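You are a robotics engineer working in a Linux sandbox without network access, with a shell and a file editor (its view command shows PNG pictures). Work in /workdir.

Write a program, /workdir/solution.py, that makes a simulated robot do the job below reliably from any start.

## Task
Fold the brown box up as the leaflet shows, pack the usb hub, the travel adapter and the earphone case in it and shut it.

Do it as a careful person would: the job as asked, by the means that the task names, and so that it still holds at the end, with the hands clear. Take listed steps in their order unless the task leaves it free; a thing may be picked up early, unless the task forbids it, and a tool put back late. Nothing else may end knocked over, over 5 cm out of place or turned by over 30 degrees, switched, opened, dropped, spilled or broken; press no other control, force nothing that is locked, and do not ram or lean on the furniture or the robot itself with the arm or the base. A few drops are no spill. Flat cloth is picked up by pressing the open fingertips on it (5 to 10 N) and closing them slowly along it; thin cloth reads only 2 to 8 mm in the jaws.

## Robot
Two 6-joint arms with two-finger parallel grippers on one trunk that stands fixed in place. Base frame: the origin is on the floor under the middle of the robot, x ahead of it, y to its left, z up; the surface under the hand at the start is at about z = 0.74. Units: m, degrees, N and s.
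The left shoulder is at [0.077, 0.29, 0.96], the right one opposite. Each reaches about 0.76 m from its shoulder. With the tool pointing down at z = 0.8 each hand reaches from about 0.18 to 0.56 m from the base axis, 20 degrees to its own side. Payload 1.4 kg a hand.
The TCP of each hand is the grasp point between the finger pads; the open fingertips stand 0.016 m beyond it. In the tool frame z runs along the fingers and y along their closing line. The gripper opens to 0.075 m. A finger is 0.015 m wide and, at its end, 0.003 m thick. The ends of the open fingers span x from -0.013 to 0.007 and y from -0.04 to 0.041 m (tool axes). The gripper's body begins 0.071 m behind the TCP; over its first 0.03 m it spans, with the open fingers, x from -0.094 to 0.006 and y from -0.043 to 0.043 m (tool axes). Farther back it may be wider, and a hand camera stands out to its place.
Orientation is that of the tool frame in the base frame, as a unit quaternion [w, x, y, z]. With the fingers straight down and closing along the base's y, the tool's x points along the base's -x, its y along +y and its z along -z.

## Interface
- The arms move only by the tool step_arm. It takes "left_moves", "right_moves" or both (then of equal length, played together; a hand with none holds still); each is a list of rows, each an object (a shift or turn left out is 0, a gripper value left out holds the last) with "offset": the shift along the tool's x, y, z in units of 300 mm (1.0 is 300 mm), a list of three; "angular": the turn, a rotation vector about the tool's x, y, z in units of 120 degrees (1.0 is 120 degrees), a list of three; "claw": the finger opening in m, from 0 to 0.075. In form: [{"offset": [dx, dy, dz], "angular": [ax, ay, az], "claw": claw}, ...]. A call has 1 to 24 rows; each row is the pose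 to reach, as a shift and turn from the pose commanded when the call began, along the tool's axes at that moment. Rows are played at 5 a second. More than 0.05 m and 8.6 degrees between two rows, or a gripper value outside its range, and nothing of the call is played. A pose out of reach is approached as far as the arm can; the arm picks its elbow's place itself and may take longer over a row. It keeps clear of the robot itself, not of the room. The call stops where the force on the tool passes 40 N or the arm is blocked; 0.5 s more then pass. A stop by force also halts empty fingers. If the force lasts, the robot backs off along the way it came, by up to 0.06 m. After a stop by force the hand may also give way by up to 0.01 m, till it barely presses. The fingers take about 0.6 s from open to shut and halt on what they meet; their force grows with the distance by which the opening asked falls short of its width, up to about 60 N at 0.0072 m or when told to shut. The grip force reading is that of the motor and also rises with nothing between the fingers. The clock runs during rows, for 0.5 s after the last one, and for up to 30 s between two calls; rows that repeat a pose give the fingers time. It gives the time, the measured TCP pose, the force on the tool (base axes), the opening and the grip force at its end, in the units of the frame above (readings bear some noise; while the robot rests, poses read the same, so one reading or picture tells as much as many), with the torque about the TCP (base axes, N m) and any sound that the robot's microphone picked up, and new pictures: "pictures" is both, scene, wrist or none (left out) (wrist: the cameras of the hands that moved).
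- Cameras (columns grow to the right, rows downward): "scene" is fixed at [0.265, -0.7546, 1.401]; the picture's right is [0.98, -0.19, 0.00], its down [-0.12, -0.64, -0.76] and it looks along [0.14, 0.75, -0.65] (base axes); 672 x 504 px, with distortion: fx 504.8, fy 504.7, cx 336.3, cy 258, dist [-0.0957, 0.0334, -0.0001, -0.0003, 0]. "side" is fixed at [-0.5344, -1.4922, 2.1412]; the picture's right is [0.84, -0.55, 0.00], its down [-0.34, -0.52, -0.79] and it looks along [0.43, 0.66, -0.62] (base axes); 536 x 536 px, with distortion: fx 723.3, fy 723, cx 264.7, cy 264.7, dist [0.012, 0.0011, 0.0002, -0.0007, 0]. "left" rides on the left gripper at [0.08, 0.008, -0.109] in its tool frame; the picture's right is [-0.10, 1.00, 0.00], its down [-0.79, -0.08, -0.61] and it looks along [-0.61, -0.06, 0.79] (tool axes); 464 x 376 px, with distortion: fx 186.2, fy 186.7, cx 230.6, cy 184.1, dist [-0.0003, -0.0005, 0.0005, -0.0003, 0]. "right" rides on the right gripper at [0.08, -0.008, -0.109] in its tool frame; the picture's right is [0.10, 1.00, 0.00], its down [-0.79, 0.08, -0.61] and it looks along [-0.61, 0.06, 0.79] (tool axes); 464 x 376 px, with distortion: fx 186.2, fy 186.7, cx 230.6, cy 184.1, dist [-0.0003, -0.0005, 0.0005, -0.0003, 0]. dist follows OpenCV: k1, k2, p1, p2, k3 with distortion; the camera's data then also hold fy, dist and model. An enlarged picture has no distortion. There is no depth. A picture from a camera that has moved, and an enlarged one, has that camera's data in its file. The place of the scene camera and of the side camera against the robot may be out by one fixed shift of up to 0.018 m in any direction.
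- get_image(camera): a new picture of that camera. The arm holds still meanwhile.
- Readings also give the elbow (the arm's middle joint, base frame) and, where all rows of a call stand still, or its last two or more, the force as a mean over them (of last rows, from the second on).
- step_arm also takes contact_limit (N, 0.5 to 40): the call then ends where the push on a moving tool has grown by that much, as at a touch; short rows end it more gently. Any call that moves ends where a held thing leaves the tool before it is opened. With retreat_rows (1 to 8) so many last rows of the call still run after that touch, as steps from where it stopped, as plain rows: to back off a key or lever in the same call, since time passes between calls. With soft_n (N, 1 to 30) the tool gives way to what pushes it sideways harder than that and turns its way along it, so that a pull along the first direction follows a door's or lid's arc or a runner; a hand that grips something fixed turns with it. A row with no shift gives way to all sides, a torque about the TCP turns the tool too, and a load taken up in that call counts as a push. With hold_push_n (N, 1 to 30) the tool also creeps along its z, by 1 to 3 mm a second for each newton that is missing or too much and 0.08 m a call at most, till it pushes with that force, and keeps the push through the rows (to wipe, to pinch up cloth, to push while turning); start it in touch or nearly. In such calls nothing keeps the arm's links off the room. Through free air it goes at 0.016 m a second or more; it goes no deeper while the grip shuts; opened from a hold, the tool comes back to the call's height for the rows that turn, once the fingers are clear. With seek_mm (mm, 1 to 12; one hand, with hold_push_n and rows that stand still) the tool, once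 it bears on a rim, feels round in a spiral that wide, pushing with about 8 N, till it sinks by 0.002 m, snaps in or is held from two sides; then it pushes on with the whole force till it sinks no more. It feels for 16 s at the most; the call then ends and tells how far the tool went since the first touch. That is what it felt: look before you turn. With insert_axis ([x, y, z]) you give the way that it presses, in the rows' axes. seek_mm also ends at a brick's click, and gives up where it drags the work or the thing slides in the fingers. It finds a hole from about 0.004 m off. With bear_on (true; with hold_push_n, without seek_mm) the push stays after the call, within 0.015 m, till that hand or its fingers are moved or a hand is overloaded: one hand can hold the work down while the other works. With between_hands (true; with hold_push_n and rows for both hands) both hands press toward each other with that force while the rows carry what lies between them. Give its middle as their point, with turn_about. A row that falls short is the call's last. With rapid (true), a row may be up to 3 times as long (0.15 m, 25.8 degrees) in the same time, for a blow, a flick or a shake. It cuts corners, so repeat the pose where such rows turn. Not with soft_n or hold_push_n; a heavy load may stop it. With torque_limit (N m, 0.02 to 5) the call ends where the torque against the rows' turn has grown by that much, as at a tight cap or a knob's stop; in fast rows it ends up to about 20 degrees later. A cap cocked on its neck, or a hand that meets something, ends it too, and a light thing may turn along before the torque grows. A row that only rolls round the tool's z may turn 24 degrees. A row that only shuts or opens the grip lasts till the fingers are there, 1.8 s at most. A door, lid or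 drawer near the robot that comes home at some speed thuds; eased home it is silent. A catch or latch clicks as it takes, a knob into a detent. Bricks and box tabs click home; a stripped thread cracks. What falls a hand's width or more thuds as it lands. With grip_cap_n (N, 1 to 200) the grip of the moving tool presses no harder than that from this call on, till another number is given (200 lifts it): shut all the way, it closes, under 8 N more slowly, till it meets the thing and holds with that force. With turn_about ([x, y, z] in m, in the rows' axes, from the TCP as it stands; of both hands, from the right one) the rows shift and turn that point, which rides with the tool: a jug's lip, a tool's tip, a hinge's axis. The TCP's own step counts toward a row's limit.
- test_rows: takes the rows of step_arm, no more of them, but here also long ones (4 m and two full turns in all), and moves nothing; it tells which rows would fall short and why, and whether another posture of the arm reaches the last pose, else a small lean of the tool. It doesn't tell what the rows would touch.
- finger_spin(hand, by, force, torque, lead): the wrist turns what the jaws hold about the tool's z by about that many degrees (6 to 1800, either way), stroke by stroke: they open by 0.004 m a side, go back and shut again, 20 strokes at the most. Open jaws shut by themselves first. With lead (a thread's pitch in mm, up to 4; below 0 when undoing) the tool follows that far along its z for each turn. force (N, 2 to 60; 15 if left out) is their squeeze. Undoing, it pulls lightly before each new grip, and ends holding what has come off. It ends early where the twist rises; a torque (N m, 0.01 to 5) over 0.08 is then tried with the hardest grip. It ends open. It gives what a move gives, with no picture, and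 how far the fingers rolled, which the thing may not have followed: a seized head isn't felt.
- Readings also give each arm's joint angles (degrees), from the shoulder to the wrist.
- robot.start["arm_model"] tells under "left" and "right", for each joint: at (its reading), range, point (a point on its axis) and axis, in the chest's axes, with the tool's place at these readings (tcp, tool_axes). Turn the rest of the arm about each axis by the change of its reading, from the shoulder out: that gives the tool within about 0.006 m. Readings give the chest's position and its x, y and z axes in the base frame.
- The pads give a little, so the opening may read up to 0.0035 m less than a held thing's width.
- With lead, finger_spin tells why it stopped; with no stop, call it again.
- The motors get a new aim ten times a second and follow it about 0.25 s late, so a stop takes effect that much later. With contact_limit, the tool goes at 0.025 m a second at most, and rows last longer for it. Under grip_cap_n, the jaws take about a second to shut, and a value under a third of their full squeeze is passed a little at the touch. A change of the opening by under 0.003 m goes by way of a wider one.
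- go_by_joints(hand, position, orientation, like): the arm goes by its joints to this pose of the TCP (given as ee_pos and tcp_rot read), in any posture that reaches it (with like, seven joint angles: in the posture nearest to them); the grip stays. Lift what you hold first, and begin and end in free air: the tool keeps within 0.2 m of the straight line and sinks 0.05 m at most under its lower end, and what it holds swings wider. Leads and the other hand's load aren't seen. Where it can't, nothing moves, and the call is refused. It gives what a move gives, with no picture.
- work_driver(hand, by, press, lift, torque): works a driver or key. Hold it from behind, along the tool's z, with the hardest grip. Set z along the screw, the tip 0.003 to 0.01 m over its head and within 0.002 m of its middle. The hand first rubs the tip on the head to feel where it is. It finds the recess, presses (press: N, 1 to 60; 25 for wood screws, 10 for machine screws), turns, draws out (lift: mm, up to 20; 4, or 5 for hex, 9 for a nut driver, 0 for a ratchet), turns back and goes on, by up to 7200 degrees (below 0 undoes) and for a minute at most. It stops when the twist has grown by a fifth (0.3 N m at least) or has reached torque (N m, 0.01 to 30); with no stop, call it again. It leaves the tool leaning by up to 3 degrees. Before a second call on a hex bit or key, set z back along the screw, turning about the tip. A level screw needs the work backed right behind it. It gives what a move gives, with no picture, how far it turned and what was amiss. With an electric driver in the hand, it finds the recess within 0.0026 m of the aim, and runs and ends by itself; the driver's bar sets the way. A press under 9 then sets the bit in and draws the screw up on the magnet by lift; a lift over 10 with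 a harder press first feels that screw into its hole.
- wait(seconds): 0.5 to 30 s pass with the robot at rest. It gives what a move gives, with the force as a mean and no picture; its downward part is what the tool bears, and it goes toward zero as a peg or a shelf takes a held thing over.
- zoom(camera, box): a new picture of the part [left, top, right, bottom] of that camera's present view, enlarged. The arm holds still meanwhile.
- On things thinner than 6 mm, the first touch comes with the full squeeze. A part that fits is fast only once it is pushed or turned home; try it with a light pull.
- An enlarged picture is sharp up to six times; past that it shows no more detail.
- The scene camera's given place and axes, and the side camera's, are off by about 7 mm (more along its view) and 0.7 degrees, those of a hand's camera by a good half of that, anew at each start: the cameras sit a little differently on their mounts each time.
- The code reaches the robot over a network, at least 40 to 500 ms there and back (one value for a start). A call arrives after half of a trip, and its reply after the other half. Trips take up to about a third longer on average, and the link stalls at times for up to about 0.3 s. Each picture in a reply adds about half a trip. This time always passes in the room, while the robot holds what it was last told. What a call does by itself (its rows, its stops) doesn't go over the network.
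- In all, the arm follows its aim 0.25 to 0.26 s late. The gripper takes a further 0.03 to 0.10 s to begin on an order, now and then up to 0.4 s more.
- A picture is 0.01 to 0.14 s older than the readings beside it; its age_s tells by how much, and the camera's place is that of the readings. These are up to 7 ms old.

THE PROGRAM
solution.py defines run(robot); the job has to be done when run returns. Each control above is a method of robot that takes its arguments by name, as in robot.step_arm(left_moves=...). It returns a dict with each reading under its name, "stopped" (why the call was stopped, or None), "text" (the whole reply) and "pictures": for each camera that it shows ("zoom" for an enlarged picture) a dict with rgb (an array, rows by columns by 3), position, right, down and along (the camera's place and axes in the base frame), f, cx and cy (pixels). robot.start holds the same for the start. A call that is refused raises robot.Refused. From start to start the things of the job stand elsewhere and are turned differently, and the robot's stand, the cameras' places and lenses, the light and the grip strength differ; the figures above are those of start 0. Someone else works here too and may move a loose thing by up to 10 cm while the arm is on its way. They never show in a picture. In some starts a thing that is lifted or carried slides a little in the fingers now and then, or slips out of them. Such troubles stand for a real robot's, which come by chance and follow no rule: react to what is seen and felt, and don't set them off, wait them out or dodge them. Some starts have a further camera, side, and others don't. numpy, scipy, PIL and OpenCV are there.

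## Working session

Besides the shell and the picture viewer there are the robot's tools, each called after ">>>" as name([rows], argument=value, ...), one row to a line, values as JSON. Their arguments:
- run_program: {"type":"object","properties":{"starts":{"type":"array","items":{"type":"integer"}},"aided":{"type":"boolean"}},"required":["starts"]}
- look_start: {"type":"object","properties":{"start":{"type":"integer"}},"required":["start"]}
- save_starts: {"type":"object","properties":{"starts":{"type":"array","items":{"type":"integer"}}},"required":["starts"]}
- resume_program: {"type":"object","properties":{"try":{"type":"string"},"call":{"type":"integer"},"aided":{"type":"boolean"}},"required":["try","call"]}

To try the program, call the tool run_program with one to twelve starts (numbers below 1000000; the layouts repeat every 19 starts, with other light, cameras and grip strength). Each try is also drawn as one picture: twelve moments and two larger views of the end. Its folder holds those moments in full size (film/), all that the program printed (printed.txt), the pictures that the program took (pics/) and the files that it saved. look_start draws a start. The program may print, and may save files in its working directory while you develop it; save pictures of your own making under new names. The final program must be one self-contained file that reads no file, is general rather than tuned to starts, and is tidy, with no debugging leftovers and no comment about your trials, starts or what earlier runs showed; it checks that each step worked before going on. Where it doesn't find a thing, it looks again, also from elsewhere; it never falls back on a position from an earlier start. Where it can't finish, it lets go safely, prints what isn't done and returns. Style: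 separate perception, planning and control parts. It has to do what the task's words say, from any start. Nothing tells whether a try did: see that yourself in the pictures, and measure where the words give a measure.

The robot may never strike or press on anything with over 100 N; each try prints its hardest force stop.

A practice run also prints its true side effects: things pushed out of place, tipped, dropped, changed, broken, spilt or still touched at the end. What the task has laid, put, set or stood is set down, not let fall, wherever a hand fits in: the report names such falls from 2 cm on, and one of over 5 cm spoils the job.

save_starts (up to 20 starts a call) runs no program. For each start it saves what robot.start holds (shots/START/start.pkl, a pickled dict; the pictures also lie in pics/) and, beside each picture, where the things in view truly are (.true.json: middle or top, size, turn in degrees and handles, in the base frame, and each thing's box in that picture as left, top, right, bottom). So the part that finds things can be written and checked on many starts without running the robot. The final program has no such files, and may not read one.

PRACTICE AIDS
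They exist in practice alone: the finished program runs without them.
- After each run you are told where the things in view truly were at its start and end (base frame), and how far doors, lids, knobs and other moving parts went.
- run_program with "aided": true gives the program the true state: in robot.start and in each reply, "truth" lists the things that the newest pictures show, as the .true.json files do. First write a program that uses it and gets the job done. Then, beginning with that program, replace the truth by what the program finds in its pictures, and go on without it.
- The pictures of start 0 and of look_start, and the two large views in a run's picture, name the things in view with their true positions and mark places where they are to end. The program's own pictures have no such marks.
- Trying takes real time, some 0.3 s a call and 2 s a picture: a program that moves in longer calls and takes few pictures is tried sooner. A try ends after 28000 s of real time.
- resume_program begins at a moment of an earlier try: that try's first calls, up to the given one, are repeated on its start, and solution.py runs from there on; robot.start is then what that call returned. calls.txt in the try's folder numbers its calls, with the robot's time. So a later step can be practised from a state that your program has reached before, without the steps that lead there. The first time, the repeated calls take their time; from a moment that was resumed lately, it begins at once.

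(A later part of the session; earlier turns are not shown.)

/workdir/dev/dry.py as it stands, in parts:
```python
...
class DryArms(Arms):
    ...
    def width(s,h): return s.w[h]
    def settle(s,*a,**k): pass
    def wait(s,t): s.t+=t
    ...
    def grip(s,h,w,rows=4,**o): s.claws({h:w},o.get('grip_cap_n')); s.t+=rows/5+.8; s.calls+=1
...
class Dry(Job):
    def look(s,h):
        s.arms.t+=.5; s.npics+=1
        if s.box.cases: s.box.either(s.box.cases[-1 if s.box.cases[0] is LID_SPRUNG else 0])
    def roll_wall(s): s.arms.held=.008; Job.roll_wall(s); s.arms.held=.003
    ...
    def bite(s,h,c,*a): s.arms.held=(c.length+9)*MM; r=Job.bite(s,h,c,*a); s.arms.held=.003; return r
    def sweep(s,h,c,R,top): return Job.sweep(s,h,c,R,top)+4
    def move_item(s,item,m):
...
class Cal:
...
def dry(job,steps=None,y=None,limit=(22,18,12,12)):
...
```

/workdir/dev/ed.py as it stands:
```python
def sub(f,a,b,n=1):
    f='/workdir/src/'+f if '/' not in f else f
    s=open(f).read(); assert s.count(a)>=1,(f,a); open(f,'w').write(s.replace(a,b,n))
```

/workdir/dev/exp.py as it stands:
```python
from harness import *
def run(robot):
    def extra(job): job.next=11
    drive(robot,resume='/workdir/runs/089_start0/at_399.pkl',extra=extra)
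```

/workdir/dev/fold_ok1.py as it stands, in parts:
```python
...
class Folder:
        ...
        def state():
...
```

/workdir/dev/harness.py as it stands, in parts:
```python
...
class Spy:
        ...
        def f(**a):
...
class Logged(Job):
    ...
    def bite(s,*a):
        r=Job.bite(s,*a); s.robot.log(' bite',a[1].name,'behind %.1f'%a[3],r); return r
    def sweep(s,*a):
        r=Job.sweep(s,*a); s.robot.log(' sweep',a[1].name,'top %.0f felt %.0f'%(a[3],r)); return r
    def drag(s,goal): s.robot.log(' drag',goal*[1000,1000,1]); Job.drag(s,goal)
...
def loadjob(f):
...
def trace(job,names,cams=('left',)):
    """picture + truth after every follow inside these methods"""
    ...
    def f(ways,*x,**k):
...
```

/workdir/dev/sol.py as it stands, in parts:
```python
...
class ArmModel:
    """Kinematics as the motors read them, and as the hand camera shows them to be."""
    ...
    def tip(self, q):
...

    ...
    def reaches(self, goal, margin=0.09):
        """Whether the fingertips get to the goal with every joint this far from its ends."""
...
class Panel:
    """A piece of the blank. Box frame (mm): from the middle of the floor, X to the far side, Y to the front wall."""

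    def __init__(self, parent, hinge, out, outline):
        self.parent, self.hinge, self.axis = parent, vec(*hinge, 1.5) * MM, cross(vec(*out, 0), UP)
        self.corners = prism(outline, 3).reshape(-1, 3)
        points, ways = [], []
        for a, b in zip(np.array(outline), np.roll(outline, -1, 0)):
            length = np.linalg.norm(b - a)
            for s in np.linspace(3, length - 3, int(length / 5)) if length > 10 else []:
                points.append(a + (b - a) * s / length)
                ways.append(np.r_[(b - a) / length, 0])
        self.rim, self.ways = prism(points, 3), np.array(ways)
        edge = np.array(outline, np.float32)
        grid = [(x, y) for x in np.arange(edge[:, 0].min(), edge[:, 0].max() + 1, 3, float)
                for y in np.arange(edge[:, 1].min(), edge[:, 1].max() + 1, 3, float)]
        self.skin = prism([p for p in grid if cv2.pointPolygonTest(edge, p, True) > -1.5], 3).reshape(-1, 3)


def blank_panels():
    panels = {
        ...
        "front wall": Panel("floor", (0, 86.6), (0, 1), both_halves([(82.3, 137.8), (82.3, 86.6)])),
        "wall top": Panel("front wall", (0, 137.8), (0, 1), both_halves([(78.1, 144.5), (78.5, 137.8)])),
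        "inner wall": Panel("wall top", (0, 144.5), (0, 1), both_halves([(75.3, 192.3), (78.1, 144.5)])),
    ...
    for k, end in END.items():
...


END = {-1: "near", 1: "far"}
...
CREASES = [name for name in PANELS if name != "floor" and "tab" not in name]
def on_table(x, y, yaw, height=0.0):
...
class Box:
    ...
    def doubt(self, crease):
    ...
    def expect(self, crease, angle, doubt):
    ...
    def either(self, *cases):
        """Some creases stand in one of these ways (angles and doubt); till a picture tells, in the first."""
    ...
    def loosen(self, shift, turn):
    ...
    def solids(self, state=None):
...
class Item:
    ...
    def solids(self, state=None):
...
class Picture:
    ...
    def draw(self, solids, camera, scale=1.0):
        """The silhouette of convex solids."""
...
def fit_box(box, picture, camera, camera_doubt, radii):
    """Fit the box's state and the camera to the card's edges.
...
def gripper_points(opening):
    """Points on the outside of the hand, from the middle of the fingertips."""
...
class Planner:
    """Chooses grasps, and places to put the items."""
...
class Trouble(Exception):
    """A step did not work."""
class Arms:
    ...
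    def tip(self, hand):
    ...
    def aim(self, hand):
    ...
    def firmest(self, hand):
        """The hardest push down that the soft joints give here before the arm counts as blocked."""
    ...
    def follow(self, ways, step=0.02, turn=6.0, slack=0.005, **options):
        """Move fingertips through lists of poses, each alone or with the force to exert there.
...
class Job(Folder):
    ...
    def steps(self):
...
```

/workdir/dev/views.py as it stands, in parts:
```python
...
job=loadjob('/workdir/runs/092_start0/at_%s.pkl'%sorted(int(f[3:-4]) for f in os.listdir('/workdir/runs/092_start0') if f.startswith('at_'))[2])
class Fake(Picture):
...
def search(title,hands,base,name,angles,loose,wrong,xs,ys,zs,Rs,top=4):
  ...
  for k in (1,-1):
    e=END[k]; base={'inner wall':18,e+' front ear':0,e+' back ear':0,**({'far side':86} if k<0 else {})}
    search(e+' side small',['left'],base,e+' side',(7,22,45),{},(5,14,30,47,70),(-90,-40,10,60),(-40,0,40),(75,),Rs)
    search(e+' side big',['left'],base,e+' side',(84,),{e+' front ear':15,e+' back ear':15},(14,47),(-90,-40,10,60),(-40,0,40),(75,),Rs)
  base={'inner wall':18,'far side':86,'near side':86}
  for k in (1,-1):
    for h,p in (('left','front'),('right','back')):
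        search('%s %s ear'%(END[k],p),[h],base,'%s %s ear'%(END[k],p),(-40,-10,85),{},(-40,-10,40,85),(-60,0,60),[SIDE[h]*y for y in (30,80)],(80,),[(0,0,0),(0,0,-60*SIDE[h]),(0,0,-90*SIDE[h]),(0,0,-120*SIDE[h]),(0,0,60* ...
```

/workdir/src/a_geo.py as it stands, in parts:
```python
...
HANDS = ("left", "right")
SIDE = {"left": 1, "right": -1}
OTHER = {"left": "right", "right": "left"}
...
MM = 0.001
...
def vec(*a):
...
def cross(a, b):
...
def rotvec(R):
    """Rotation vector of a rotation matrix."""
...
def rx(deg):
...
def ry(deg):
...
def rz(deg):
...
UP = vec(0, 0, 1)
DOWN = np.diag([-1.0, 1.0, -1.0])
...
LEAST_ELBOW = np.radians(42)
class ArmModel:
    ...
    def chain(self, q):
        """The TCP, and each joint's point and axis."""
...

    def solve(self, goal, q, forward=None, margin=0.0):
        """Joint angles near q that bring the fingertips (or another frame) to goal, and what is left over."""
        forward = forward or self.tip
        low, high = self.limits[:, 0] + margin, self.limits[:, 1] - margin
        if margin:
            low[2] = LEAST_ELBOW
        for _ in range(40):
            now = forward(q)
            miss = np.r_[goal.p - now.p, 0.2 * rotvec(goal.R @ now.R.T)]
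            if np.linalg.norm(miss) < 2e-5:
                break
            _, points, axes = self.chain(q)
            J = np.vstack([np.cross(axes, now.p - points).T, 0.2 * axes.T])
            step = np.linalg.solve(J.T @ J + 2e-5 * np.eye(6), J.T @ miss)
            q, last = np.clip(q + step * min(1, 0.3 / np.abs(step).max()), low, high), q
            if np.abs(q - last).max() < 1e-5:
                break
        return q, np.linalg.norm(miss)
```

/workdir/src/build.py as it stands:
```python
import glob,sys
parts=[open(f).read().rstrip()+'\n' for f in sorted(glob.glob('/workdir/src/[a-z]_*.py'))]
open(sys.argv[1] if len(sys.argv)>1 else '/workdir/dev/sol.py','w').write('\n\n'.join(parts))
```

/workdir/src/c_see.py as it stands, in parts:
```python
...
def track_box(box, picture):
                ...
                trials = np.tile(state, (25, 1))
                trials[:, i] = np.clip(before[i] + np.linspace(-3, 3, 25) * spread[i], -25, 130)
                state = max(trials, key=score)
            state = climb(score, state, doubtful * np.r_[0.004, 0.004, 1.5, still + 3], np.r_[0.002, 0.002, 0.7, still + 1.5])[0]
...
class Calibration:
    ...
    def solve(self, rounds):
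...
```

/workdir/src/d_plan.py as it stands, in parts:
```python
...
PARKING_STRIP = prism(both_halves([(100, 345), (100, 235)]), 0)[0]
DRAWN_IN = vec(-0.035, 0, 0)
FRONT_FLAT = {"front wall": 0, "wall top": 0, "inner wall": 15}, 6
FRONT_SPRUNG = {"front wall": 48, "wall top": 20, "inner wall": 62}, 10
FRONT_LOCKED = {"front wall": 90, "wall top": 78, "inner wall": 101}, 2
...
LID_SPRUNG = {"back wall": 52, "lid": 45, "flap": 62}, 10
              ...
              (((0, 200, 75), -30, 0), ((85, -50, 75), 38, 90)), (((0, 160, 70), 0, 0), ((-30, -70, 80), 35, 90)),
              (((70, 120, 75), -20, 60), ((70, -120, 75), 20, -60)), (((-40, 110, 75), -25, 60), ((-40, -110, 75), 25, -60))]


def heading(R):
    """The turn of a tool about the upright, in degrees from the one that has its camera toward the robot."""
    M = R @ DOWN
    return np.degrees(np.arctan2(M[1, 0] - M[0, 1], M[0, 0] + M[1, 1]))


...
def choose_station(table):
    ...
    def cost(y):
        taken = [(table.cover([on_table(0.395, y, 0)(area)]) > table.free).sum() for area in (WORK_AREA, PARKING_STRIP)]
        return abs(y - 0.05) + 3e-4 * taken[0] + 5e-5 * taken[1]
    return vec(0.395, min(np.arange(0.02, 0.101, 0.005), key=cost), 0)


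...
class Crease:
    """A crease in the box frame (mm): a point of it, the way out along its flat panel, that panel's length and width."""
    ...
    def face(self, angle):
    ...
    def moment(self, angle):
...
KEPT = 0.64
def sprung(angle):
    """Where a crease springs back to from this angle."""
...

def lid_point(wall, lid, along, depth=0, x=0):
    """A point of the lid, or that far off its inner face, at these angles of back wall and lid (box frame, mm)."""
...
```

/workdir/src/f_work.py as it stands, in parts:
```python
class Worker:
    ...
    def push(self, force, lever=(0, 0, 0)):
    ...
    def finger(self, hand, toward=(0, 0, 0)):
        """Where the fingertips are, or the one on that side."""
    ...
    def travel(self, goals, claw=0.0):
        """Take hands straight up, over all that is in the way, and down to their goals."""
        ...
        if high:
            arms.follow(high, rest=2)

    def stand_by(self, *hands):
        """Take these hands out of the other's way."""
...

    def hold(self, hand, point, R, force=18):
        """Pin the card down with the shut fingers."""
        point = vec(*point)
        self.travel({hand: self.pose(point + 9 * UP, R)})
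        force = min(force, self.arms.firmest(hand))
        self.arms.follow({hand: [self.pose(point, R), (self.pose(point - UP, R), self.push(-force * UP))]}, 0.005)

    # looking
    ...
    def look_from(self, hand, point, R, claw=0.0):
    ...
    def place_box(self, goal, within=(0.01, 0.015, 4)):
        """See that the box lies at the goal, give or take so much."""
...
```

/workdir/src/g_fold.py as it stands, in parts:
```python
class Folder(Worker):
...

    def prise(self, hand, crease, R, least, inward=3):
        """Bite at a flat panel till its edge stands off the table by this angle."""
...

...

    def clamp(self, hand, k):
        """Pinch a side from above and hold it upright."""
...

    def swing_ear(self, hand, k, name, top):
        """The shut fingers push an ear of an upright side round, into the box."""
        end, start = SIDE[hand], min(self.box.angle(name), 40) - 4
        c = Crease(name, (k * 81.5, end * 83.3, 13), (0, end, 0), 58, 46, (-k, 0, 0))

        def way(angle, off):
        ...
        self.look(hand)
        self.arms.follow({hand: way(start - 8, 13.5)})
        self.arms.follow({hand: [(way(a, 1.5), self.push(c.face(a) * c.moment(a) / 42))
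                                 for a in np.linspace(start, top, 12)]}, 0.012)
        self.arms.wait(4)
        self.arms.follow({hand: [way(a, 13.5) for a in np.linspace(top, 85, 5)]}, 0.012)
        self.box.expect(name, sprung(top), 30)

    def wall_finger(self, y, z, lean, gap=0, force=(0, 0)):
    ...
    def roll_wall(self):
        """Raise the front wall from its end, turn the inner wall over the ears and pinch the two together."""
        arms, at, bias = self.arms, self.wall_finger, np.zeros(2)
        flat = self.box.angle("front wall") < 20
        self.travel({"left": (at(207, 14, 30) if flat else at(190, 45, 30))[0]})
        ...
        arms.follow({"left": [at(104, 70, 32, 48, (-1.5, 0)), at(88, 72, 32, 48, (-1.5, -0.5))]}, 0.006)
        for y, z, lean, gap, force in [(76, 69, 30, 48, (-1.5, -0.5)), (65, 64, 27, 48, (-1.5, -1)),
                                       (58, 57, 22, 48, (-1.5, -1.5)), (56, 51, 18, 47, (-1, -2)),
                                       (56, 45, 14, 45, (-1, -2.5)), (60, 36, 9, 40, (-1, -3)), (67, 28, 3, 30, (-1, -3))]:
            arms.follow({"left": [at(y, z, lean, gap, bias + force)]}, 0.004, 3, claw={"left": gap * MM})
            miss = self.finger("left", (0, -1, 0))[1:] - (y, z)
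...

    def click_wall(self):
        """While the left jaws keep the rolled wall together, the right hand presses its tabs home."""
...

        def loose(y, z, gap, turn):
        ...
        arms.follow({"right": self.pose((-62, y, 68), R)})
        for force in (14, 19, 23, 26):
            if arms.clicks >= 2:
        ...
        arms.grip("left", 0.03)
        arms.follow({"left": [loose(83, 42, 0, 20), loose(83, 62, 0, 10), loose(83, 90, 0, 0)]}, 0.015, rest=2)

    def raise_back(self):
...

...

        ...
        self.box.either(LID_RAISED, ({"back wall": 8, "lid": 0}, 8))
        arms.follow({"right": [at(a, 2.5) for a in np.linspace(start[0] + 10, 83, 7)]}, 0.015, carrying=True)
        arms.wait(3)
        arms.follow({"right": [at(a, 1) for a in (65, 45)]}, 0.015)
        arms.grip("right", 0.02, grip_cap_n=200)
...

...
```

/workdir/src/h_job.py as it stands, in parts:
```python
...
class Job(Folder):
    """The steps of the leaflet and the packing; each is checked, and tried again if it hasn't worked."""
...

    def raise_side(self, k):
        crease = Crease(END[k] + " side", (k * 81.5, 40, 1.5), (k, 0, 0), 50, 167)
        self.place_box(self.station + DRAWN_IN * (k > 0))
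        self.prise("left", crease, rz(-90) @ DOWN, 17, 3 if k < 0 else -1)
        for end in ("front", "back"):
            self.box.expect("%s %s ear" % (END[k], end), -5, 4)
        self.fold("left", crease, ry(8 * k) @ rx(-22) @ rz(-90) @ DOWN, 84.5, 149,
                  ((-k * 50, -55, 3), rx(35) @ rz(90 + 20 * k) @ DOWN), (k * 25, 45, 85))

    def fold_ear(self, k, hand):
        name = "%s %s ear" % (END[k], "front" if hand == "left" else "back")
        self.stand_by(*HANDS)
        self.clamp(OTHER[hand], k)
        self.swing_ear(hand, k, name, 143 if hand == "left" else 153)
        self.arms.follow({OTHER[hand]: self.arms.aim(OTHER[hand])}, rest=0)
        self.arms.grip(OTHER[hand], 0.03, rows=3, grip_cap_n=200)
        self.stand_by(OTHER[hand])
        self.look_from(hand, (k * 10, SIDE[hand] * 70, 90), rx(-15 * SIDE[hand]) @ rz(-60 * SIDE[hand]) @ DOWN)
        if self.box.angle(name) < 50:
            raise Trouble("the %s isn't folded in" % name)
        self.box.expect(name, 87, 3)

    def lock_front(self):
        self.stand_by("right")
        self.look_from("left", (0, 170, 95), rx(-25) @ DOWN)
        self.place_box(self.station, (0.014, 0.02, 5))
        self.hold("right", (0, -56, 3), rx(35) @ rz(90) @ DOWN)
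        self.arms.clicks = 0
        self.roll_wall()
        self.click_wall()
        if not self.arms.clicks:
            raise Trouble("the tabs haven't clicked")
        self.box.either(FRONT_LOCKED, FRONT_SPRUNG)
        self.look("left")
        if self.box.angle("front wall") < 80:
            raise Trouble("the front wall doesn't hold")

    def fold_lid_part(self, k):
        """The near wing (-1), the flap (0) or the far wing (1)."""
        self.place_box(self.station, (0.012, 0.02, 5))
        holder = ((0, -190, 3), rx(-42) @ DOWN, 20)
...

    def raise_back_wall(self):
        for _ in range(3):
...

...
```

```bash
cd /workdir/dev; cat > v2.py <<'E'
from views import *
def wall_point(wall,top,inner):
    t=np.radians(np.cumsum([wall,top,inner])); l=vec(51.2,6.7,40); return vec(86.6+l@np.cos(t),1.5+l@np.sin(t))
base={e+' '+p:88 for e in('far','near') for p in('side','front ear','back ear')}
N=['front wall','wall top','inner wall']; I=[3+CREASES.index(n) for n in N]
states=[(0,2,18),(50,7,28),(48,20,62),(54,37,71),(90,78,101)]
job.box=Box(.395,.05,0); out=[]
for x,y,z,(lx,ly,hd) in itertools.product((-70,-20,40),(20,70,120,170),(110,),[(0,0,0),(0,0,-45),(0,0,45),(0,0,-90),(-25,0,0),(0,-20,0),(0,-20,40),(-25,0,-90),(0,0,75)]):
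    pose=job.pose((x,y,z),rx(lx)@ry(ly)@rz(hd)@DOWN)
    if not job.arms.model['left'].reaches(pose,.15) or pose(gripper_points(0))[:,0].min()<.19: continue
    pic=Fake('left',pose,0); sig=[]; ms=[]
    for s in states:
        b=Box(.395,.05,0)
        for k,v in base.items(): b.expect(k,v,2)
        for n,a in zip(N,s): b.expect(n,a,15 if s[0] else 6)
        b.loosen(.006,2); st,_,cov,n,_=sol.fit_box(b,pic,pic.cam,(.002,.008),(2,))
        J=np.stack([wall_point(*(np.array(s)+e))-wall_point(*s) for e in np.eye(3)],1); sig.append(np.sqrt(np.trace(J@cov[np.ix_(I,I)]@J.T)))
        ms.append(pic.draw(b.solids(),pic.cam)&pic.clear)
    d=[int((ms[i]!=ms[j]).sum()) for i,j in((3,4),(2,4),(0,1),(0,2),(1,2))]
    out.append((max(sig[:4])+1500/(min(d[:4])+1),x,y,z,lx,ly,hd,np.array(sig),d))
for o in sorted(out,key=lambda o:o[0])[:10]: print(o)
print([o for o in out if o[1:7]==(-20,170,110,-25,0,0)])
base={'inner wall':18,'far side':86,'near side':86}
for k in (1,-1):
    for h,p in (('left','front'),('right','back')):
        search('%s %s ear'%(END[k],p),[h],base,'%s %s ear'%(END[k],p),(-40,-10,85),{},(-40,-10,40,85),(-60,-30,0,30,60),[SIDE[h]*30],(80,),[(0,0,-(90-30*k)*SIDE[h])],5)
E
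timeout -s INT 500 python -u v2.py
```

```text
(np.float64(1.565579274901971), -20, 20, 110, 0, -20, 0, array([ 1.3,  0.8,  1. ,  1.2, 12.2]), [5371, 6190, 6132, 8437, 6981])
(np.float64(1.7568895475106971), -20, 20, 110, -25, 0, 0, array([ 1.4,  0.8,  0.9,  1.5, 14.7]), [7468, 9195, 7101, 12147, 6820])
(np.float64(1.9270347650944006), -20, 170, 110, 0, 0, 75, array([ 1.7,  0.5,  0.7,  1.4, 14.7]), [7214, 8952, 5984, 8506, 4372])
(np.float64(1.981097263276057), -70, 120, 110, 0, -20, 40, array([ 1.5,  1. ,  1. ,  1.3, 13.8]), [3124, 3712, 2982, 3790, 1128])
(np.float64(2.0179725627328113), -20, 70, 110, 0, 0, -45, array([ 1.5,  0.7,  1.2,  1.6, 14.7]), [3862, 5285, 11321, 12200, 1409])
(np.float64(2.0369738054098856), -70, 170, 110, 0, -20, 40, array([ 1.2,  0.7,  1.4,  1.6, 14.7]), [3092, 4069, 5863, 6570, 1289])
(np.float64(2.0388764536248267), -70, 20, 110, 0, 0, -45, array([ 1.3,  0.7,  0.7,  1.8, 14.7]), [5783, 7323, 8844, 11633, 5579])
(np.float64(2.085532960559127), -20, 120, 110, 0, -20, 40, array([ 1.7,  0.8,  0.9,  1.3, 14.7]), [5202, 6128, 3985, 6545, 2872])
(np.float64(2.2396806885430895), 40, 20, 110, -25, 0, 0, array([ 1.5,  0.8,  0.8,  1.9, 14.7]), [8974, 11166, 4711, 9882, 8191])
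(np.float64(2.271098036648784), -70, 70, 110, 0, 0, -45, array([ 1.3,  0.7,  1.5,  1.8, 14.7]), [3074, 4223, 9880, 10633, 1269])
[(np.float64(21.14588359675676), -20, 170, 110, -25, 0, 0, array([ 2.9,  9.3, 15.5, 14.3, 15. ]), [264, 723, 7259, 7131, 128])]
far front ear
    (np.float64(1.1), 1304, 'l', -60, 30, 80, 0, 0, -60)
    (np.float64(2.0), 1041, 'l', -30, 30, 80, 0, 0, -60)
    (np.float64(5.1), 799, 'l', 0, 30, 80, 0, 0, -60)
    (np.float64(13.1), 503, 'l', 30, 30, 80, 0, 0, -60)
far back ear
    (np.float64(1.0), 1272, 'r', -60, -30, 80, 0, 0, 60)
    (np.float64(3.2), 1051, 'r', -30, -30, 80, 0, 0, 60)
near front ear
    (np.float64(0.9), 1095, 'l', 60, 30, 80, 0, 0, -120)
    (np.float64(1.0), 969, 'l', 30, 30, 80, 0, 0, -120)
    (np.float64(1.2), 811, 'l', 0, 30, 80, 0, 0, -120)
    (np.float64(1.4), 597, 'l', -30, 30, 80, 0, 0, -120)
    (np.float64(5.0), 359, 'l', -60, 30, 80, 0, 0, -120)
near back ear
    (np.float64(1.0), 819, 'r', 0, -30, 80, 0, 0, 120)
    (np.float64(1.5), 631, 'r', -30, -30, 80, 0, 0, 120)
    (np.float64(5.1), 408, 'r', -60, -30, 80, 0, 0, 120)
```

```bash
cd /workdir; cp -r src src_v1; cat dev/ed.py; cat > /tmp/e1.py <<'E'
import sys; sys.path.insert(0,'/workdir/dev')
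from ed import sub
S='/workdir/src/'
def between(f,a,b,new):
    t=open(f).read(); i=t.index(a); j=t.index(b,i) if b else len(t); open(f,'w').write(t[:i]+new+t[j:])
between(S+'a_geo.py','    def solve(self, goal',None,'''    def solve(self, goal, q, forward=None, margin=0.0):
        """Joint angles near q that bring the fingertips (or another frame) to goal, and what is left over.

        At the end of its reach the tool rather leans than misses the place."""
        forward, lever = forward or self.tip, 0.05
        low, high = self.limits[:, 0] + margin, self.limits[:, 1] - margin
        if margin:
            low[2] = LEAST_ELBOW
        for _ in range(40):
            now = forward(q)
            miss = np.r_[goal.p - now.p, lever * rotvec(goal.R @ now.R.T)]
            if np.linalg.norm(miss) < 1e-5:
                break
            _, points, axes = self.chain(q)
            J = np.vstack([np.cross(axes, now.p - points).T, lever * axes.T])
            for _ in range(2):
                step = np.linalg.solve(J.T @ J + 1e-5 * np.eye(6), J.T @ miss)
                J = J * ~((q <= low) & (step < 0) | (q >= high) & (step > 0))
            q, last = np.clip(q + step * 0.3 / max(0.3, np.abs(step).max()), low, high), q
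            if np.abs(q - last).max() < 1e-5:
                break
        return q, np.linalg.norm(miss)
''')
sub(S+'c_see.py','''                trials[:, i] = np.clip(before[i] + np.linspace(-3, 3, 25) * spread[i], -25, 130)
''','''                least = -75 if CREASES[i - 3].endswith(" ear") else -10
                trials[:, i] = np.clip(before[i] + np.linspace(-3, 3, 25) * spread[i], least, 130)
''')
sub(S+'d_plan.py','''FRONT_SPRUNG = {"front wall": 48, "wall top": 20, "inner wall": 62}, 10''','''FRONT_SPRUNG = {"front wall": 50, "wall top": 20, "inner wall": 55}, 13''')
sub(S+'d_plan.py','''def lid_point(''','''def wall_point(wall, top, inner):
    """Where a leaning fingertip takes the inner wall near its edge, at these angles of the three creases (y, z in mm)."""
    angles = np.cumsum([wall, top, inner])
    along, off = np.interp(angles[2], (13, 55), (44.5, 40)), np.interp(angles[2], (13, 60), (9.4, 4.5))
    lengths, ways = vec(51.2, 6.7, along, off), np.radians(np.r_[angles, angles[2] - 90])
    return vec(86.6 + lengths @ np.cos(ways), max(2, 1.5 + lengths @ np.sin(ways)))


def lid_point(''')
sub(S+'f_work.py','''    def hold(self, hand, point, R, force=18):
        """Pin the card down with the shut fingers."""
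        point = vec(*point)
        self.travel({hand: self.pose(point + 9 * UP, R)})
        force = min(force, self.arms.firmest(hand))
        self.arms.follow({hand: [self.pose(point, R), (self.pose(point - UP, R), self.push(-force * UP))]}, 0.005)
''','''    def hold(self, hand, point, R, force=18, brace=(0, 0, 0)):
        """Pin the card down with the shut fingers, and lean against a push that is to come."""
        point = vec(*point)
        self.travel({hand: self.pose(point + 9 * UP, R)})
        down, pinned = -UP * min(force, self.arms.firmest(hand)), self.pose(point - UP, R)
        self.arms.follow({hand: [self.pose(point, R), (pinned, self.push(down)), (pinned, self.push(down + brace))]}, 0.005)
''')
between(S+'g_fold.py','    def prise(','    def clamp(','''    def prise(self, hand, crease, R, least, inward=3, view=None):
        """Bite at a flat panel till its edge stands off the table by this angle, as seen from the view or from above."""
        behind, down, home, wide = 13, 22, self.box.state[:3].copy(), min(75, crease.length + 20)
        above = np.r_[(crease.point + crease.out * (wide / 2 - 13))[:2], 60], R, wide * MM
        self.stand_by(OTHER[hand])
        for _ in range(9):
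            if self.box.doubt(crease.name) > 4:
                self.look_from(hand, *(view or above))
            if self.box.angle(crease.name) >= least:
                return
            if np.abs((self.box.state[:3] - home) / (0.014, 0.02, 6)).max() > 1:
                self.place_box(home)
                self.stand_by(OTHER[hand])
            if self.arms.aim(hand).gap(self.pose(*above[:2]))[0] > 0.02 or self.arms.width(hand) < 0.04:
                self.look_from(hand, *above)
            was, held = self.bite(hand, crease, R, behind, down, inward)
            self.box.expect(crease.name, max(self.box.angle(crease.name), 18 if held else 8), 9)
            if held is None:
                down = max(17, down - 2)
            elif not held and was is not None and was > -8:
                behind = np.clip(behind + np.clip(8.5 - was, -2.5, 2.5), 7, 17)
        raise Trouble("the %s doesn't come off the table" % crease.name)

    def sweep(self, hand, crease, R, top, anchor):
        """The outer finger of the open jaws carries a raised panel over to this angle. Gives the angle that it felt.

        It pushes toward the anchor where the card is held, so that the card doesn't swing round that."""
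        arms, c, gap, radius, start = self.arms, crease, 45, crease.length - 13, self.box.angle(crease.name)
        inward = -R[:, 1] * np.sign(R[:, 1] @ c.out) * gap / 2
        slant = np.clip((anchor - c.point) @ c.axis / 140, -0.45, 0.45) * c.axis

        def at(point, force):
            return self.pose(point + inward, R), self.push(force - slant * (force @ c.out), -inward)

        def edge(angle):
            return np.maximum(c.point + c.along(angle) * c.length - c.face(angle) * 1.5 - UP * 15, (-1e3, -1e3, 0))

        def onto(angle):
            return c.point + c.along(angle) * radius - c.face(angle) * np.interp(angle, (90, 180), (1.5, 3.5))
        first = start if start > 33 else 0
        self.travel({hand: at(edge(first) + c.out * 10 + UP * 8, 0 * UP)[0]}, gap * MM)
        self.box.expect(c.name, sprung(top), 25)
        if first:
            arms.follow({hand: at(edge(first) + c.out * 6, 0 * UP)[0]}, 0.006)
        else:
            arms.follow({hand: [at(edge(0) + c.out * 9, 0 * UP), at(edge(0) + c.out * 7, -UP), at(edge(0), -UP - c.out),
                                at(edge(0), -UP - c.out * 5)]}, 0.004)
        if first < 70:
            arms.follow({hand: [at(edge(a), c.face(a) * c.moment(a - first) / c.length
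                                   - c.along(a) * np.interp(a, (45, 75), (3 if first else 4, 0)))
                                for a in np.arange(max(first, 16), 77, 5)]}, 0.008, rest=0)
        angle, bias = max(90, first + 15), np.zeros(3)
        for _ in range(12):
            force = c.face(angle) * c.moment(angle) / radius * np.clip((angle - first) / 45, 0, 1)
            arms.follow({hand: [at(onto(angle), force + bias)]}, 0.005)
            miss = self.finger(hand, c.out) - onto(angle)
            felt = angle + np.degrees(np.arctan2(miss @ c.face(angle), radius + miss @ c.along(angle)))
            if felt > top - 2 or top <= 90:
                break
            bias += c.face(angle) * (angle == top) - 0.13 * (miss - c.axis * (miss @ c.axis))
            bias *= min(1, 8 / np.linalg.norm(bias))
            angle = min(top, max(angle, felt + 16))
        arms.wait(4 if top > 90 else 1)
        arms.follow({hand: [at(onto(angle), force * 0.7)]
                     + [at(onto(a) + c.out * 2, 0 * UP) for a in np.linspace(angle - 20, 0.5 * angle, 5)]}, 0.012)
        return felt

    def fold(self, hand, crease, R, least, top, holder, measure, staged=False):
        """Fold a panel past its place, at first to the angle top, till it stays at least at this angle.

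        If staged, it is only stood up at first, and measured anew."""
        highest = top + 11
        for _ in range(6):
            before = self.box.angle(crease.name)
            self.look_from(hand, (*crease.point[:2], 75), R, 0.045)
            self.hold(OTHER[hand], *holder, 21, 2 * crease.out)
            felt = self.sweep(hand, crease, R, 90 if staged and before < 33 else top, vec(*holder[0]))
            self.box.expect(crease.name, sprung(felt), 25)
            measure()
            angle = self.box.angle(crease.name)
            if angle >= least:
                return
            if angle < before + 5 < 38:
                break
            if angle > least - 14:
                top = min(highest, felt + (least + 2.5 - angle) / KEPT)
        raise Trouble("the %s doesn't stay up" % crease.name)

''')
sub(S+'g_fold.py','''min(self.box.angle(name), 40) - 4''','''min(self.box.angle(name), 30) - 7''')
sub(S+'g_fold.py','''        self.arms.follow({hand: way(start - 8, 13.5)})
''','''        self.arms.follow({hand: way(start - 8, 13.5)})
        self.box.either(({name: sprung(top)}, 6), ({name: start + 7}, 20))
''')
sub(S+'g_fold.py','''        self.box.expect(name, sprung(top), 30)
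''','')
between(S+'g_fold.py','        flat = self.box.angle("front wall") < 20','        for y, z, lean, gap, force in [','''        angles = vec(*map(self.box.angle, FRONT_FLAT[0]))
        y, z = wall_point(*angles)
        flat = angles[0] < 20 and angles.sum() < 50
        self.travel({"left": at(y + 17, z + 12, 30, 0 if flat else 48)[0]}, 0.0 if flat else 0.048)
        self.box.either(FRONT_SPRUNG, FRONT_FLAT, FRONT_LOCKED)
        if flat:
            arms.follow({"left": [at(y + 13, z, 30), at(y + 1, z, 30, 0, (-0.5, 0))]}, 0.005)
            arms.settle("left", 0.0015, 1)
            arms.follow({"left": [at(y - 2, z + 1, 30, 0, (-3, 0))]
                         + [at(*p, 30, 0, f) for *p, f in [(183, 18, (-3, 0.3)), (172, 35, (-2, 0.3)), (152, 50, (-1.5, 0)),
                                                           (120, 58, (-1.5, 0))] if p[1] > z + 5]}, 0.006)
            arms.follow({"left": [at(120, 60, 32, 48, (-1.5, 0))]}, 0.01, claw={"left": 0.048})
            arms.follow({"left": [at(104, 70, 32, 48, (-1.5, 0)), at(88, 72, 32, 48, (-1.5, -0.5))]}, 0.006)
            over = [(76, 69), (65, 64)]
        else:
            arms.follow({"left": [at(y + 8, z + 2, 30, 48), at(y, z, 30, 48, (-1, 0))]}, 0.006)
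            over = [wall_point(*angles + (vec(76, 30, 74) - angles) * t) for t in (0.2, 0.4, 0.6, 0.8)]
''')
between(S+'g_fold.py','        for y, z, lean, gap, force in [','            arms.follow({"left": [at(y, z, lean, gap, bias','''        for y, z, lean, gap, force in [(*p, 29, 48, (-1.5, -0.7)) for p in over] + [
                (58, 57, 22, 48, (-1.5, -1.5)), (56, 51, 18, 47, (-1, -2)), (56, 45, 14, 45, (-1, -2.5)),
                (60, 36, 9, 40, (-1, -3)), (67, 28, 3, 30, (-1, -3))]:
''')
sub(S+'g_fold.py','for force in (14, 19, 23, 26):','for force in (15, 20, 24, 27, 30):')
sub(S+'g_fold.py','''loose(83, 90, 0, 0)]}, 0.015, rest=2)''','''loose(83, 90, 0, 0)]}, 0.015, slack=0.03, rest=2)''')
between(S+'h_job.py','    def raise_side(','    def raise_back_wall(','''    def raise_side(self, k):
        crease = Crease(END[k] + " side", (k * 81.5, 40, 1.5), (k, 0, 0), 50, 167)

        def measure():
            low = self.box.angle(crease.name) < 65
            for end in () if low else ("front", "back"):
                self.box.expect("%s %s ear" % (END[k], end), -7, 12)
            self.stand_by("right")
            self.look_from("left", *SIDE_VIEWS[k][not low])
        self.place_box(self.station + DRAWN_IN * (k > 0))
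        self.prise("left", crease, rz(-90) @ DOWN, 16 - 2 * k, 1 - 2 * k, SIDE_VIEWS[k][0])
        self.fold("left", crease, ry(8 * k) @ rx(-22) @ rz(-90) @ DOWN, 85, 148,
                  ((-k * 50, -55, 3), rx(35) @ rz(90 + 20 * k) @ DOWN), measure, staged=True)

    def fold_ear(self, k, hand):
        name = "%s %s ear" % (END[k], "front" if hand == "left" else "back")
        view = (-35 - 25 * k, SIDE[hand] * 30, 80), rz(SIDE[hand] * (30 * k - 90)) @ DOWN
        if self.box.cases:
            self.look_from(hand, *view)
        self.place_box(self.station, (0.012, 0.02, 5))
        self.stand_by(*HANDS)
        self.clamp(OTHER[hand], k)
        self.swing_ear(hand, k, name, 143 if hand == "left" else 153)
        self.arms.follow({OTHER[hand]: self.arms.aim(OTHER[hand])}, rest=0)
        self.arms.grip(OTHER[hand], 0.03, rows=3, grip_cap_n=200)
        self.stand_by(OTHER[hand])
        self.look_from(hand, *view)
        if self.box.angle(name) < 70:
            raise Trouble("the %s isn't folded in" % name)

    def front_is_locked(self):
        self.stand_by("right")
        self.look_from("left", (-20, 20, 110), ry(-20) @ DOWN)
        return self.box.angle("front wall") > 80 and self.box.angle("wall top") + self.box.angle("inner wall") > 160

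    def lock_front(self):
        if self.front_is_locked():
            return
        self.place_box(self.station, (0.012, 0.02, 5))
        self.stand_by("right")
        self.look_from("left", (0, 170, 95), rx(-25) @ DOWN)
        self.hold("right", (0, -56, 3), rx(35) @ rz(90) @ DOWN)
        self.arms.clicks = 0
        self.roll_wall()
        self.click_wall()
        if not self.front_is_locked():
            raise Trouble("the tabs haven't clicked")

    def fold_lid_part(self, k):
        """The near wing (-1), the flap (0) or the far wing (1)."""
        self.place_box(self.station, (0.012, 0.02, 5))
        holder = (0, -190, 3), rx(-42) @ DOWN
        if k:
            crease = Crease(END[k] + " wing", (k * 77.2, -250, 1.5), (k, 0, 0), 41.6, 147)
            self.prise("right", crease, rz(90) @ DOWN, 17, 1 - 2 * k)
            crease.point[1], R = -260, ry(8 * k) @ rx(30) @ rz(90) @ DOWN
            self.fold("right", crease, R, 84, 151, holder, partial(self.look_from, "right", (k * 30, -270, 80), R, 0.045))
        else:
            crease, R = Crease("flap", (0, -300.7, 1.5), (0, -1, 0), 40.3, 143), rx(10) @ DOWN
            self.prise("right", crease, DOWN, 17)
            self.fold("right", crease, R, 56, 107, holder, partial(self.look_from, "right", (0, -275, 80), R, 0.045))

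''')
sub(S+'d_plan.py','''

def heading(R):''','''

# Places (box frame) and turns of the left hand from which a side's angle shows: a small one, and one near the upright.
SIDE_VIEWS = {1: 2 * [((60, 20, 75), rz(45) @ DOWN)], -1: [((-90, 0, 75), DOWN), ((-40, 0, 75), rz(45) @ DOWN)]}


def heading(R):''')
sub(S+'d_plan.py','''((-40, -110, 75), 25, -60))]


# Places (box frame) and turns of the left''','''((-40, -110, 75), 25, -60))]

# Places (box frame) and turns of the left''')
sub('/workdir/dev/harness.py',"def sweep(s,*a):\n        r=Job.sweep(s,*a)","def sweep(s,*a):\n        r=Job.sweep(s,*a)")
sub('/workdir/dev/dry.py',"def sweep(s,h,c,R,top): return Job.sweep(s,h,c,R,top)+4","def sweep(s,h,c,R,top,a): return Job.sweep(s,h,c,R,top,a)+4")
sub('/workdir/dev/dry.py',"if s.box.cases: s.box.either(s.box.cases[-1 if s.box.cases[0] is LID_SPRUNG else 0])","if s.box.cases: s.box.either(s.box.cases[-1 if s.box.cases[0] in (LID_SPRUNG,FRONT_SPRUNG) else 0])\n        s.box.cov=np.diag(np.minimum(np.diag(s.box.cov),4))")
E
python /tmp/e1.py; python src/build.py; cd dev; timeout -s INT 500 python -u dry.py 0.02 0.1
```

```text
def sub(f,a,b,n=1):
    f='/workdir/src/'+f if '/' not in f else f
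    s=open(f).read(); assert s.count(a)>=1,(f,a); open(f,'w').write(s.replace(a,b,n))
   close lock the front wall lock_front/click_wall/travel:1298 [ 15  27 171 106]
   close lock the front wall lock_front/click_wall:1680 [ 16  43 171 104]
   close lock the front wall lock_front/click_wall:1685 [ 17  39 171 104]
   close lock the front wall lock_front/click_wall:1688 [ 15  39 171 104]
 y 0.020 t 1166 calls 404 pics 76 cpu 7 u:l h-33 l25 t0 r0->0.50,0.30 z20 | t:l h-82 l39 t0 r0->0.38,0.30 z25 | e:r h85 l10 t0 r0->box z22 | e:l h0 l10 t0 r0->0.28,0.31 z22 | u:l h-0 l0 t0 r0->box z73 | t:l h-0 l0 t0 r0->box z73 | e:l h-60 l0 t0 r0->box z73
   close lock the front wall lock_front/click_wall/travel:1298 [ 17  29 170 104]
   close lock the front wall lock_front/click_wall:1680 [ 15  44 170 102]
   close lock the front wall lock_front/click_wall:1685 [ 16  41 170 102]
   close lock the front wall lock_front/click_wall:1688 [ 14  41 170 102]
   close raise the back wall raise_back_wall/raise_back:1712 [ 26  14 134  83]
 y 0.100 t 1160 calls 406 pics 76 cpu 6 u:l h-33 l25 t0 r0->0.61,0.30 z20 | t:l h-82 l39 t0 r0->0.59,0.22 z22 | e:r h85 l10 t0 r0->box z22 | e:l h0 l25 t0 r0->0.59,0.13 z23 | u:l h-0 l25 t0 r0->box z76 | t:l h-0 l25 t0 r0->box z76 | e:l h0 l25 t0 r0->box z70
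```

```bash
cd /workdir; cat > /tmp/e2.py <<'E'
import sys; sys.path.insert(0,'/workdir/dev')
from ed import sub
sub('g_fold.py','''            arms.follow({"left": [at(y + 13, z, 30), at(y + 1, z, 30, 0, (-0.5, 0))]}, 0.005)
            arms.settle("left", 0.0015, 1)
            arms.follow({"left": [at(y - 2, z + 1, 30, 0, (-3, 0))]
''','''            arms.follow({"left": [at(y + 13, z, 30), at(y + 6, z, 30)]}, 0.005)
            arms.settle("left", 0.0015, 1)
            arms.follow({"left": [at(y, z, 30, 0, (-1, 0)), at(y - 2, z + 1, 30, 0, (-3, 0))]
''')
sub('h_job.py','R, 84, 151, holder','R, 86, 154, holder')
E
python /tmp/e2.py; python src/build.py; cd dev; cat > corners.py <<'E'
from dry import *
import itertools,dry as D
D.geo.clearance=lambda *a:np.full(4,999.)
lean={}
_solve=ArmModel.solve
def solve(s,goal,q,forward=None,margin=0.0):
    q,m=_solve(s,goal,q,forward,margin)
    if m>5e-4 and margin:
        fr=[f for f in traceback.extract_stack() if 'sol.py' in f.filename and f.name not in('follow','attempt')]; w='/'.join(f.name for f in fr[-3:])+':%d'%fr[-1].lineno
        g=s.tip(q).gap(goal); lean[w]=max(lean.get(w,(0,0)),(round(g[1]),round(g[0]*1000)))
    return q,m
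ArmModel.solve=solve
for y,cx,cy,ca in [(.02,1,-1,1),(.02,1,-1,-1),(.1,1,1,1),(.1,1,1,-1),(.02,-1,-1,1),(.02,-1,-1,-1),(.1,-1,1,1),(.1,-1,1,-1)]:
    job=loadjob(sys.argv[1]); dry(job,[2],y) if 0 else None
    job.__class__=Dry; a=job.arms; a.__class__=DryArms; a.w={h:0. for h in HANDS}; a.held=.003; a.t=0; a.calls=0; a.worst={}; job.npics=0; job.moves=[]; job.calibration=Cal()
    a.reply={**a.reply,'left_gripper_force':9,'right_gripper_force':9}; job.station[1]=y; job.planner=Planner(a.model,job.table,job.items,job.station)
    S=job.steps(); print('corner',y,cx,cy,ca)
    for i in list(range(3,15))+[16]:
        tol=(.0099,.0149,3.9) if i<6 else (.0119,.0199,4.9)
        job.box.state[:3]=job.station+DRAWN_IN*(i<5)+vec(cx,cy,ca)*tol; lean.clear()
        try: S[i][1]()
        except Trouble as e: print('  TROUBLE',S[i][0],e,[f'{f.name}:{f.lineno}' for f in traceback.extract_tb(e.__traceback__)][-4:])
        big={k:v for k,v in lean.items() if v[0]>=(8 if 'travel' in k else 3)}
        if big: print('   ',i,big)
E
timeout -s INT 550 python -u corners.py /workdir/runs/092_start0/at_113.pkl
```

```text
corner 0.02 1 -1 1
  TROUBLE shut the lid a pose is out of the right arm's reach ['shut:1904', 'close_lid:1741', 'travel:1302', 'follow:1236']
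    16 {'shut/close_lid/travel:1298': (8, 1), 'shut/close_lid/travel:1302': (8, 1)}
corner 0.02 1 -1 -1
    4 {'raise_side/prise/bite:1509': (4, 1)}
  TROUBLE lock the front wall a pose is out of the left arm's reach ['<module>:21', 'lock_front:1853', 'click_wall:1676', 'follow:1236']
    10 {'lock_front/click_wall:1676': (10, 18)}
corner 0.1 1 1 1
  TROUBLE fold in a far ear a pose is out of the right arm's reach ['fold_ear:1831', 'swing_ear:1622', 'travel:1302', 'follow:1236']
    9 {'fold_ear/look_from/travel:1298': (12, 2)}
    13 {'fold_lid_part/prise/bite:1509': (3, 0)}
  TROUBLE raise the back wall a pose is out of the right arm's reach ['<module>:21', 'raise_back_wall:1879', 'raise_back:1712', 'follow:1236']
    14 {'raise_back_wall/raise_back:1712': (4, 4)}
    16 {'shut/stand_by/travel:1297': (8, 1)}
corner 0.1 1 1 -1
  TROUBLE fold in a far ear a pose is out of the right arm's reach ['fold_ear:1835', 'look_from:1391', 'travel:1302', 'follow:1236']
  TROUBLE fold in a near ear a pose is out of the right arm's reach ['fold_ear:1835', 'look_from:1391', 'travel:1302', 'follow:1236']
    9 {'fold_ear/look_from/travel:1298': (12, 2)}
  TROUBLE raise the back wall a pose is out of the right arm's reach ['<module>:21', 'raise_back_wall:1879', 'raise_back:1712', 'follow:1236']
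    14 {'raise_back_wall/raise_back:1712': (8, 12)}
corner 0.02 -1 -1 1
  TROUBLE shut the lid a pose is out of the right arm's reach ['shut:1904', 'close_lid:1741', 'travel:1302', 'follow:1236']
corner 0.02 -1 -1 -1
corner 0.1 -1 1 1
    9 {'fold_ear/look_from/travel:1298': (9, 2)}
corner 0.1 -1 1 -1
    9 {'fold_ear/look_from/travel:1298': (8, 1)}
  TROUBLE raise the back wall a pose is out of the right arm's reach ['<module>:21', 'raise_back_wall:1879', 'raise_back:1712', 'follow:1236']
    14 {'raise_back_wall/raise_back:1712': (5, 9)}
```

```bash
cd /workdir; cat > /tmp/e3.py <<'E'
import sys; sys.path.insert(0,'/workdir/dev')
from ed import sub
sub('d_plan.py','on_table(0.395, y, 0)','on_table(STATION_X, y, 0)')
sub('d_plan.py','vec(0.395, min(','vec(STATION_X, min(')
sub('d_plan.py','DRAWN_IN = vec(-0.035, 0, 0)','STATION_X, DRAWN_IN = 0.388, vec(-0.028, 0, 0)')
sub('f_work.py','arms.follow(high, rest=2)','arms.follow(high, slack=0.015, rest=2)')
sub('g_fold.py','83, 7)]}, 0.015, carrying=True)','83, 7)]}, 0.015, slack=0.025, carrying=True)')
sub('g_fold.py','for a in (65, 45)]}, 0.015)','for a in (65, 45)]}, 0.015, slack=0.025)')
sub('/workdir/dev/corners.py','job.station[1]=y;','job.station[:2]=STATION_X,y;')
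sub('/workdir/dev/dry.py','job.station[1]=y;','job.station[:2]=STATION_X,y;')
E
python /tmp/e3.py; python src/build.py; cd dev; timeout -s INT 550 python -u corners.py /workdir/runs/092_start0/at_113.pkl; timeout -s INT 500 python -u dry.py 0.02 0.1 | cut -c1-150; grep -h station ../runs/08[5-7]*/log.txt ../runs/092*/log.txt | cut -c1-60
```

```text
corner 0.02 1 -1 1
    16 {'shut/close_lid/travel:1298': (8, 1)}
corner 0.02 1 -1 -1
    4 {'raise_side/prise/bite:1509': (4, 1)}
    10 {'lock_front/click_wall:1676': (3, 1), 'lock_front/click_wall:1677': (3, 1), 'lock_front/click_wall:1690': (4, 1)}
corner 0.1 1 1 1
    7 {'fold_ear/swing_ear:1624': (4, 1)}
    9 {'fold_ear/look_from/travel:1298': (11, 2)}
    14 {'raise_back_wall/raise_back:1712': (3, 1)}
corner 0.1 1 1 -1
    9 {'fold_ear/look_from/travel:1298': (11, 2)}
    14 {'raise_back_wall/raise_back:1712': (6, 9)}
corner 0.02 -1 -1 1
corner 0.02 -1 -1 -1
corner 0.1 -1 1 1
    9 {'fold_ear/look_from/travel:1298': (8, 1)}
corner 0.1 -1 1 -1
    14 {'raise_back_wall/raise_back:1712': (3, 0)}
   close raise the near side fold/sweep/travel:1298 [119  89  11 209]
   close raise the near side fold/sweep/travel:1302 [111  97  10 209]
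   close raise the near side raise_side/fold/sweep:1557 [111  87  10 209]
   close lock the front wall lock_front/click_wall/travel:1298 [ 15  26 165  98]
   close lock the front wall lock_front/click_wall:1680 [ 16  43 165  97]
   close lock the front wall lock_front/click_wall:1685 [ 17  39 165  97]
   close lock the front wall lock_front/click_wall:1688 [ 15  39 165  97]
 y 0.020 t 1166 calls 404 pics 76 cpu 7 u:l h-33 l25 t0 r0->0.50,0.30 z20 | t:l h-82 l39 t0 r0->0.38,0.30 z25 | e:r h85 l10 t0 r0->box z22 | e:l h0 l1
   close raise the near side fold/sweep/travel:1298 [118  93  10 208]
   close raise the near side fold/sweep/travel:1302 [110  96   9 208]
   close raise the near side raise_side/fold/sweep:1557 [111  86  10 208]
   close lock the front wall lock_front/click_wall/travel:1298 [ 17  29 164  96]
   close lock the front wall lock_front/click_wall:1680 [ 15  44 164  95]
   close lock the front wall lock_front/click_wall:1685 [ 16  41 164  95]
   close lock the front wall lock_front/click_wall:1688 [ 14  41 164  95]
   close raise the back wall raise_back_wall/raise_back:1712 [ 25  14 126  78]
 y 0.100 t 1162 calls 407 pics 76 cpu 6 u:l h-33 l25 t0 r0->0.61,0.30 z20 | t:l h-82 l39 t0 r0->0.58,0.22 z22 | e:r h85 l10 t0 r0->box z22 | e:l h0 l2
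[25 32]  station [395.  20.   0.] 351 -37 -6.1 (357 -37 -6) 
[25 33]  station [395.  20.   0.] 351 -37 -6.1 (357 -37 -6) 
[25 36]  station [395.  30.   0.] 350 -91 4.8 (357 -96 5) us
[25 36]  station [395.  55.   0.] 400 42 16.9 (400 48 18) us
[25 32]  station [395.  60.   0.] 373 283 2.9 (379 280 2) us
[25 43]  station [395.  50.   0.] 383 28 7.1 (392 22 6) usb 
[25 30]  station [395.  50.   0.] 337 -63 27.9 (342 -63 28) 
```

```bash
cd /workdir; cat > /tmp/e4.py <<'E'
import sys; sys.path.insert(0,'/workdir/dev')
from ed import sub
sub('d_plan.py','STATION_X, DRAWN_IN = 0.388, vec(-0.028, 0, 0)','STATION_X, DRAWN_IN, PUSHED_OUT = 0.388, vec(-0.028, 0, 0), vec(0.009, 0, 0)')
sub('h_job.py','self.place_box(self.station + DRAWN_IN * (k > 0))','self.place_box(self.station + (DRAWN_IN if k > 0 else PUSHED_OUT))')
E
python /tmp/e4.py; python src/build.py; printf 'from harness import *\ndef run(robot): drive(robot)\n' > dev/exp.py; for d in runs/086_* runs/092_*; do echo $d $(stat -c '%w' $d/log.txt | cut -c12-19) $(stat -c '%y' $d/log.txt | cut -c12-19); done
```

```text
runs/086_start1
runs/086_start12
runs/086_start14
runs/086_start16
runs/086_start17
runs/086_start4
runs/086_start9
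runs/092_start0 00:30:26 00:50:22
runs/092_start1 00:30:23 00:53:42
runs/092_start10 00:30:26 00:49:24
runs/092_start3 00:30:22 01:06:31
runs/092_start4 00:31:01 00:59:24
runs/092_start5 00:31:01 00:43:04
stat: cannot statx 'runs/086_start1/log.txt': No such file or directory
stat: cannot statx 'runs/086_start1/log.txt': No such file or directory
stat: cannot statx 'runs/086_start12/log.txt': No such file or directory
stat: cannot statx 'runs/086_start12/log.txt': No such file or directory
stat: cannot statx 'runs/086_start14/log.txt': No such file or directory
stat: cannot statx 'runs/086_start14/log.txt': No such file or directory
stat: cannot statx 'runs/086_start16/log.txt': No such file or directory
stat: cannot statx 'runs/086_start16/log.txt': No such file or directory
stat: cannot statx 'runs/086_start17/log.txt': No such file or directory
stat: cannot statx 'runs/086_start17/log.txt': No such file or directory
stat: cannot statx 'runs/086_start4/log.txt': No such file or directory
stat: cannot statx 'runs/086_start4/log.txt': No such file or directory
stat: cannot statx 'runs/086_start9/log.txt': No such file or directory
stat: cannot statx 'runs/086_start9/log.txt': No such file or directory
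```

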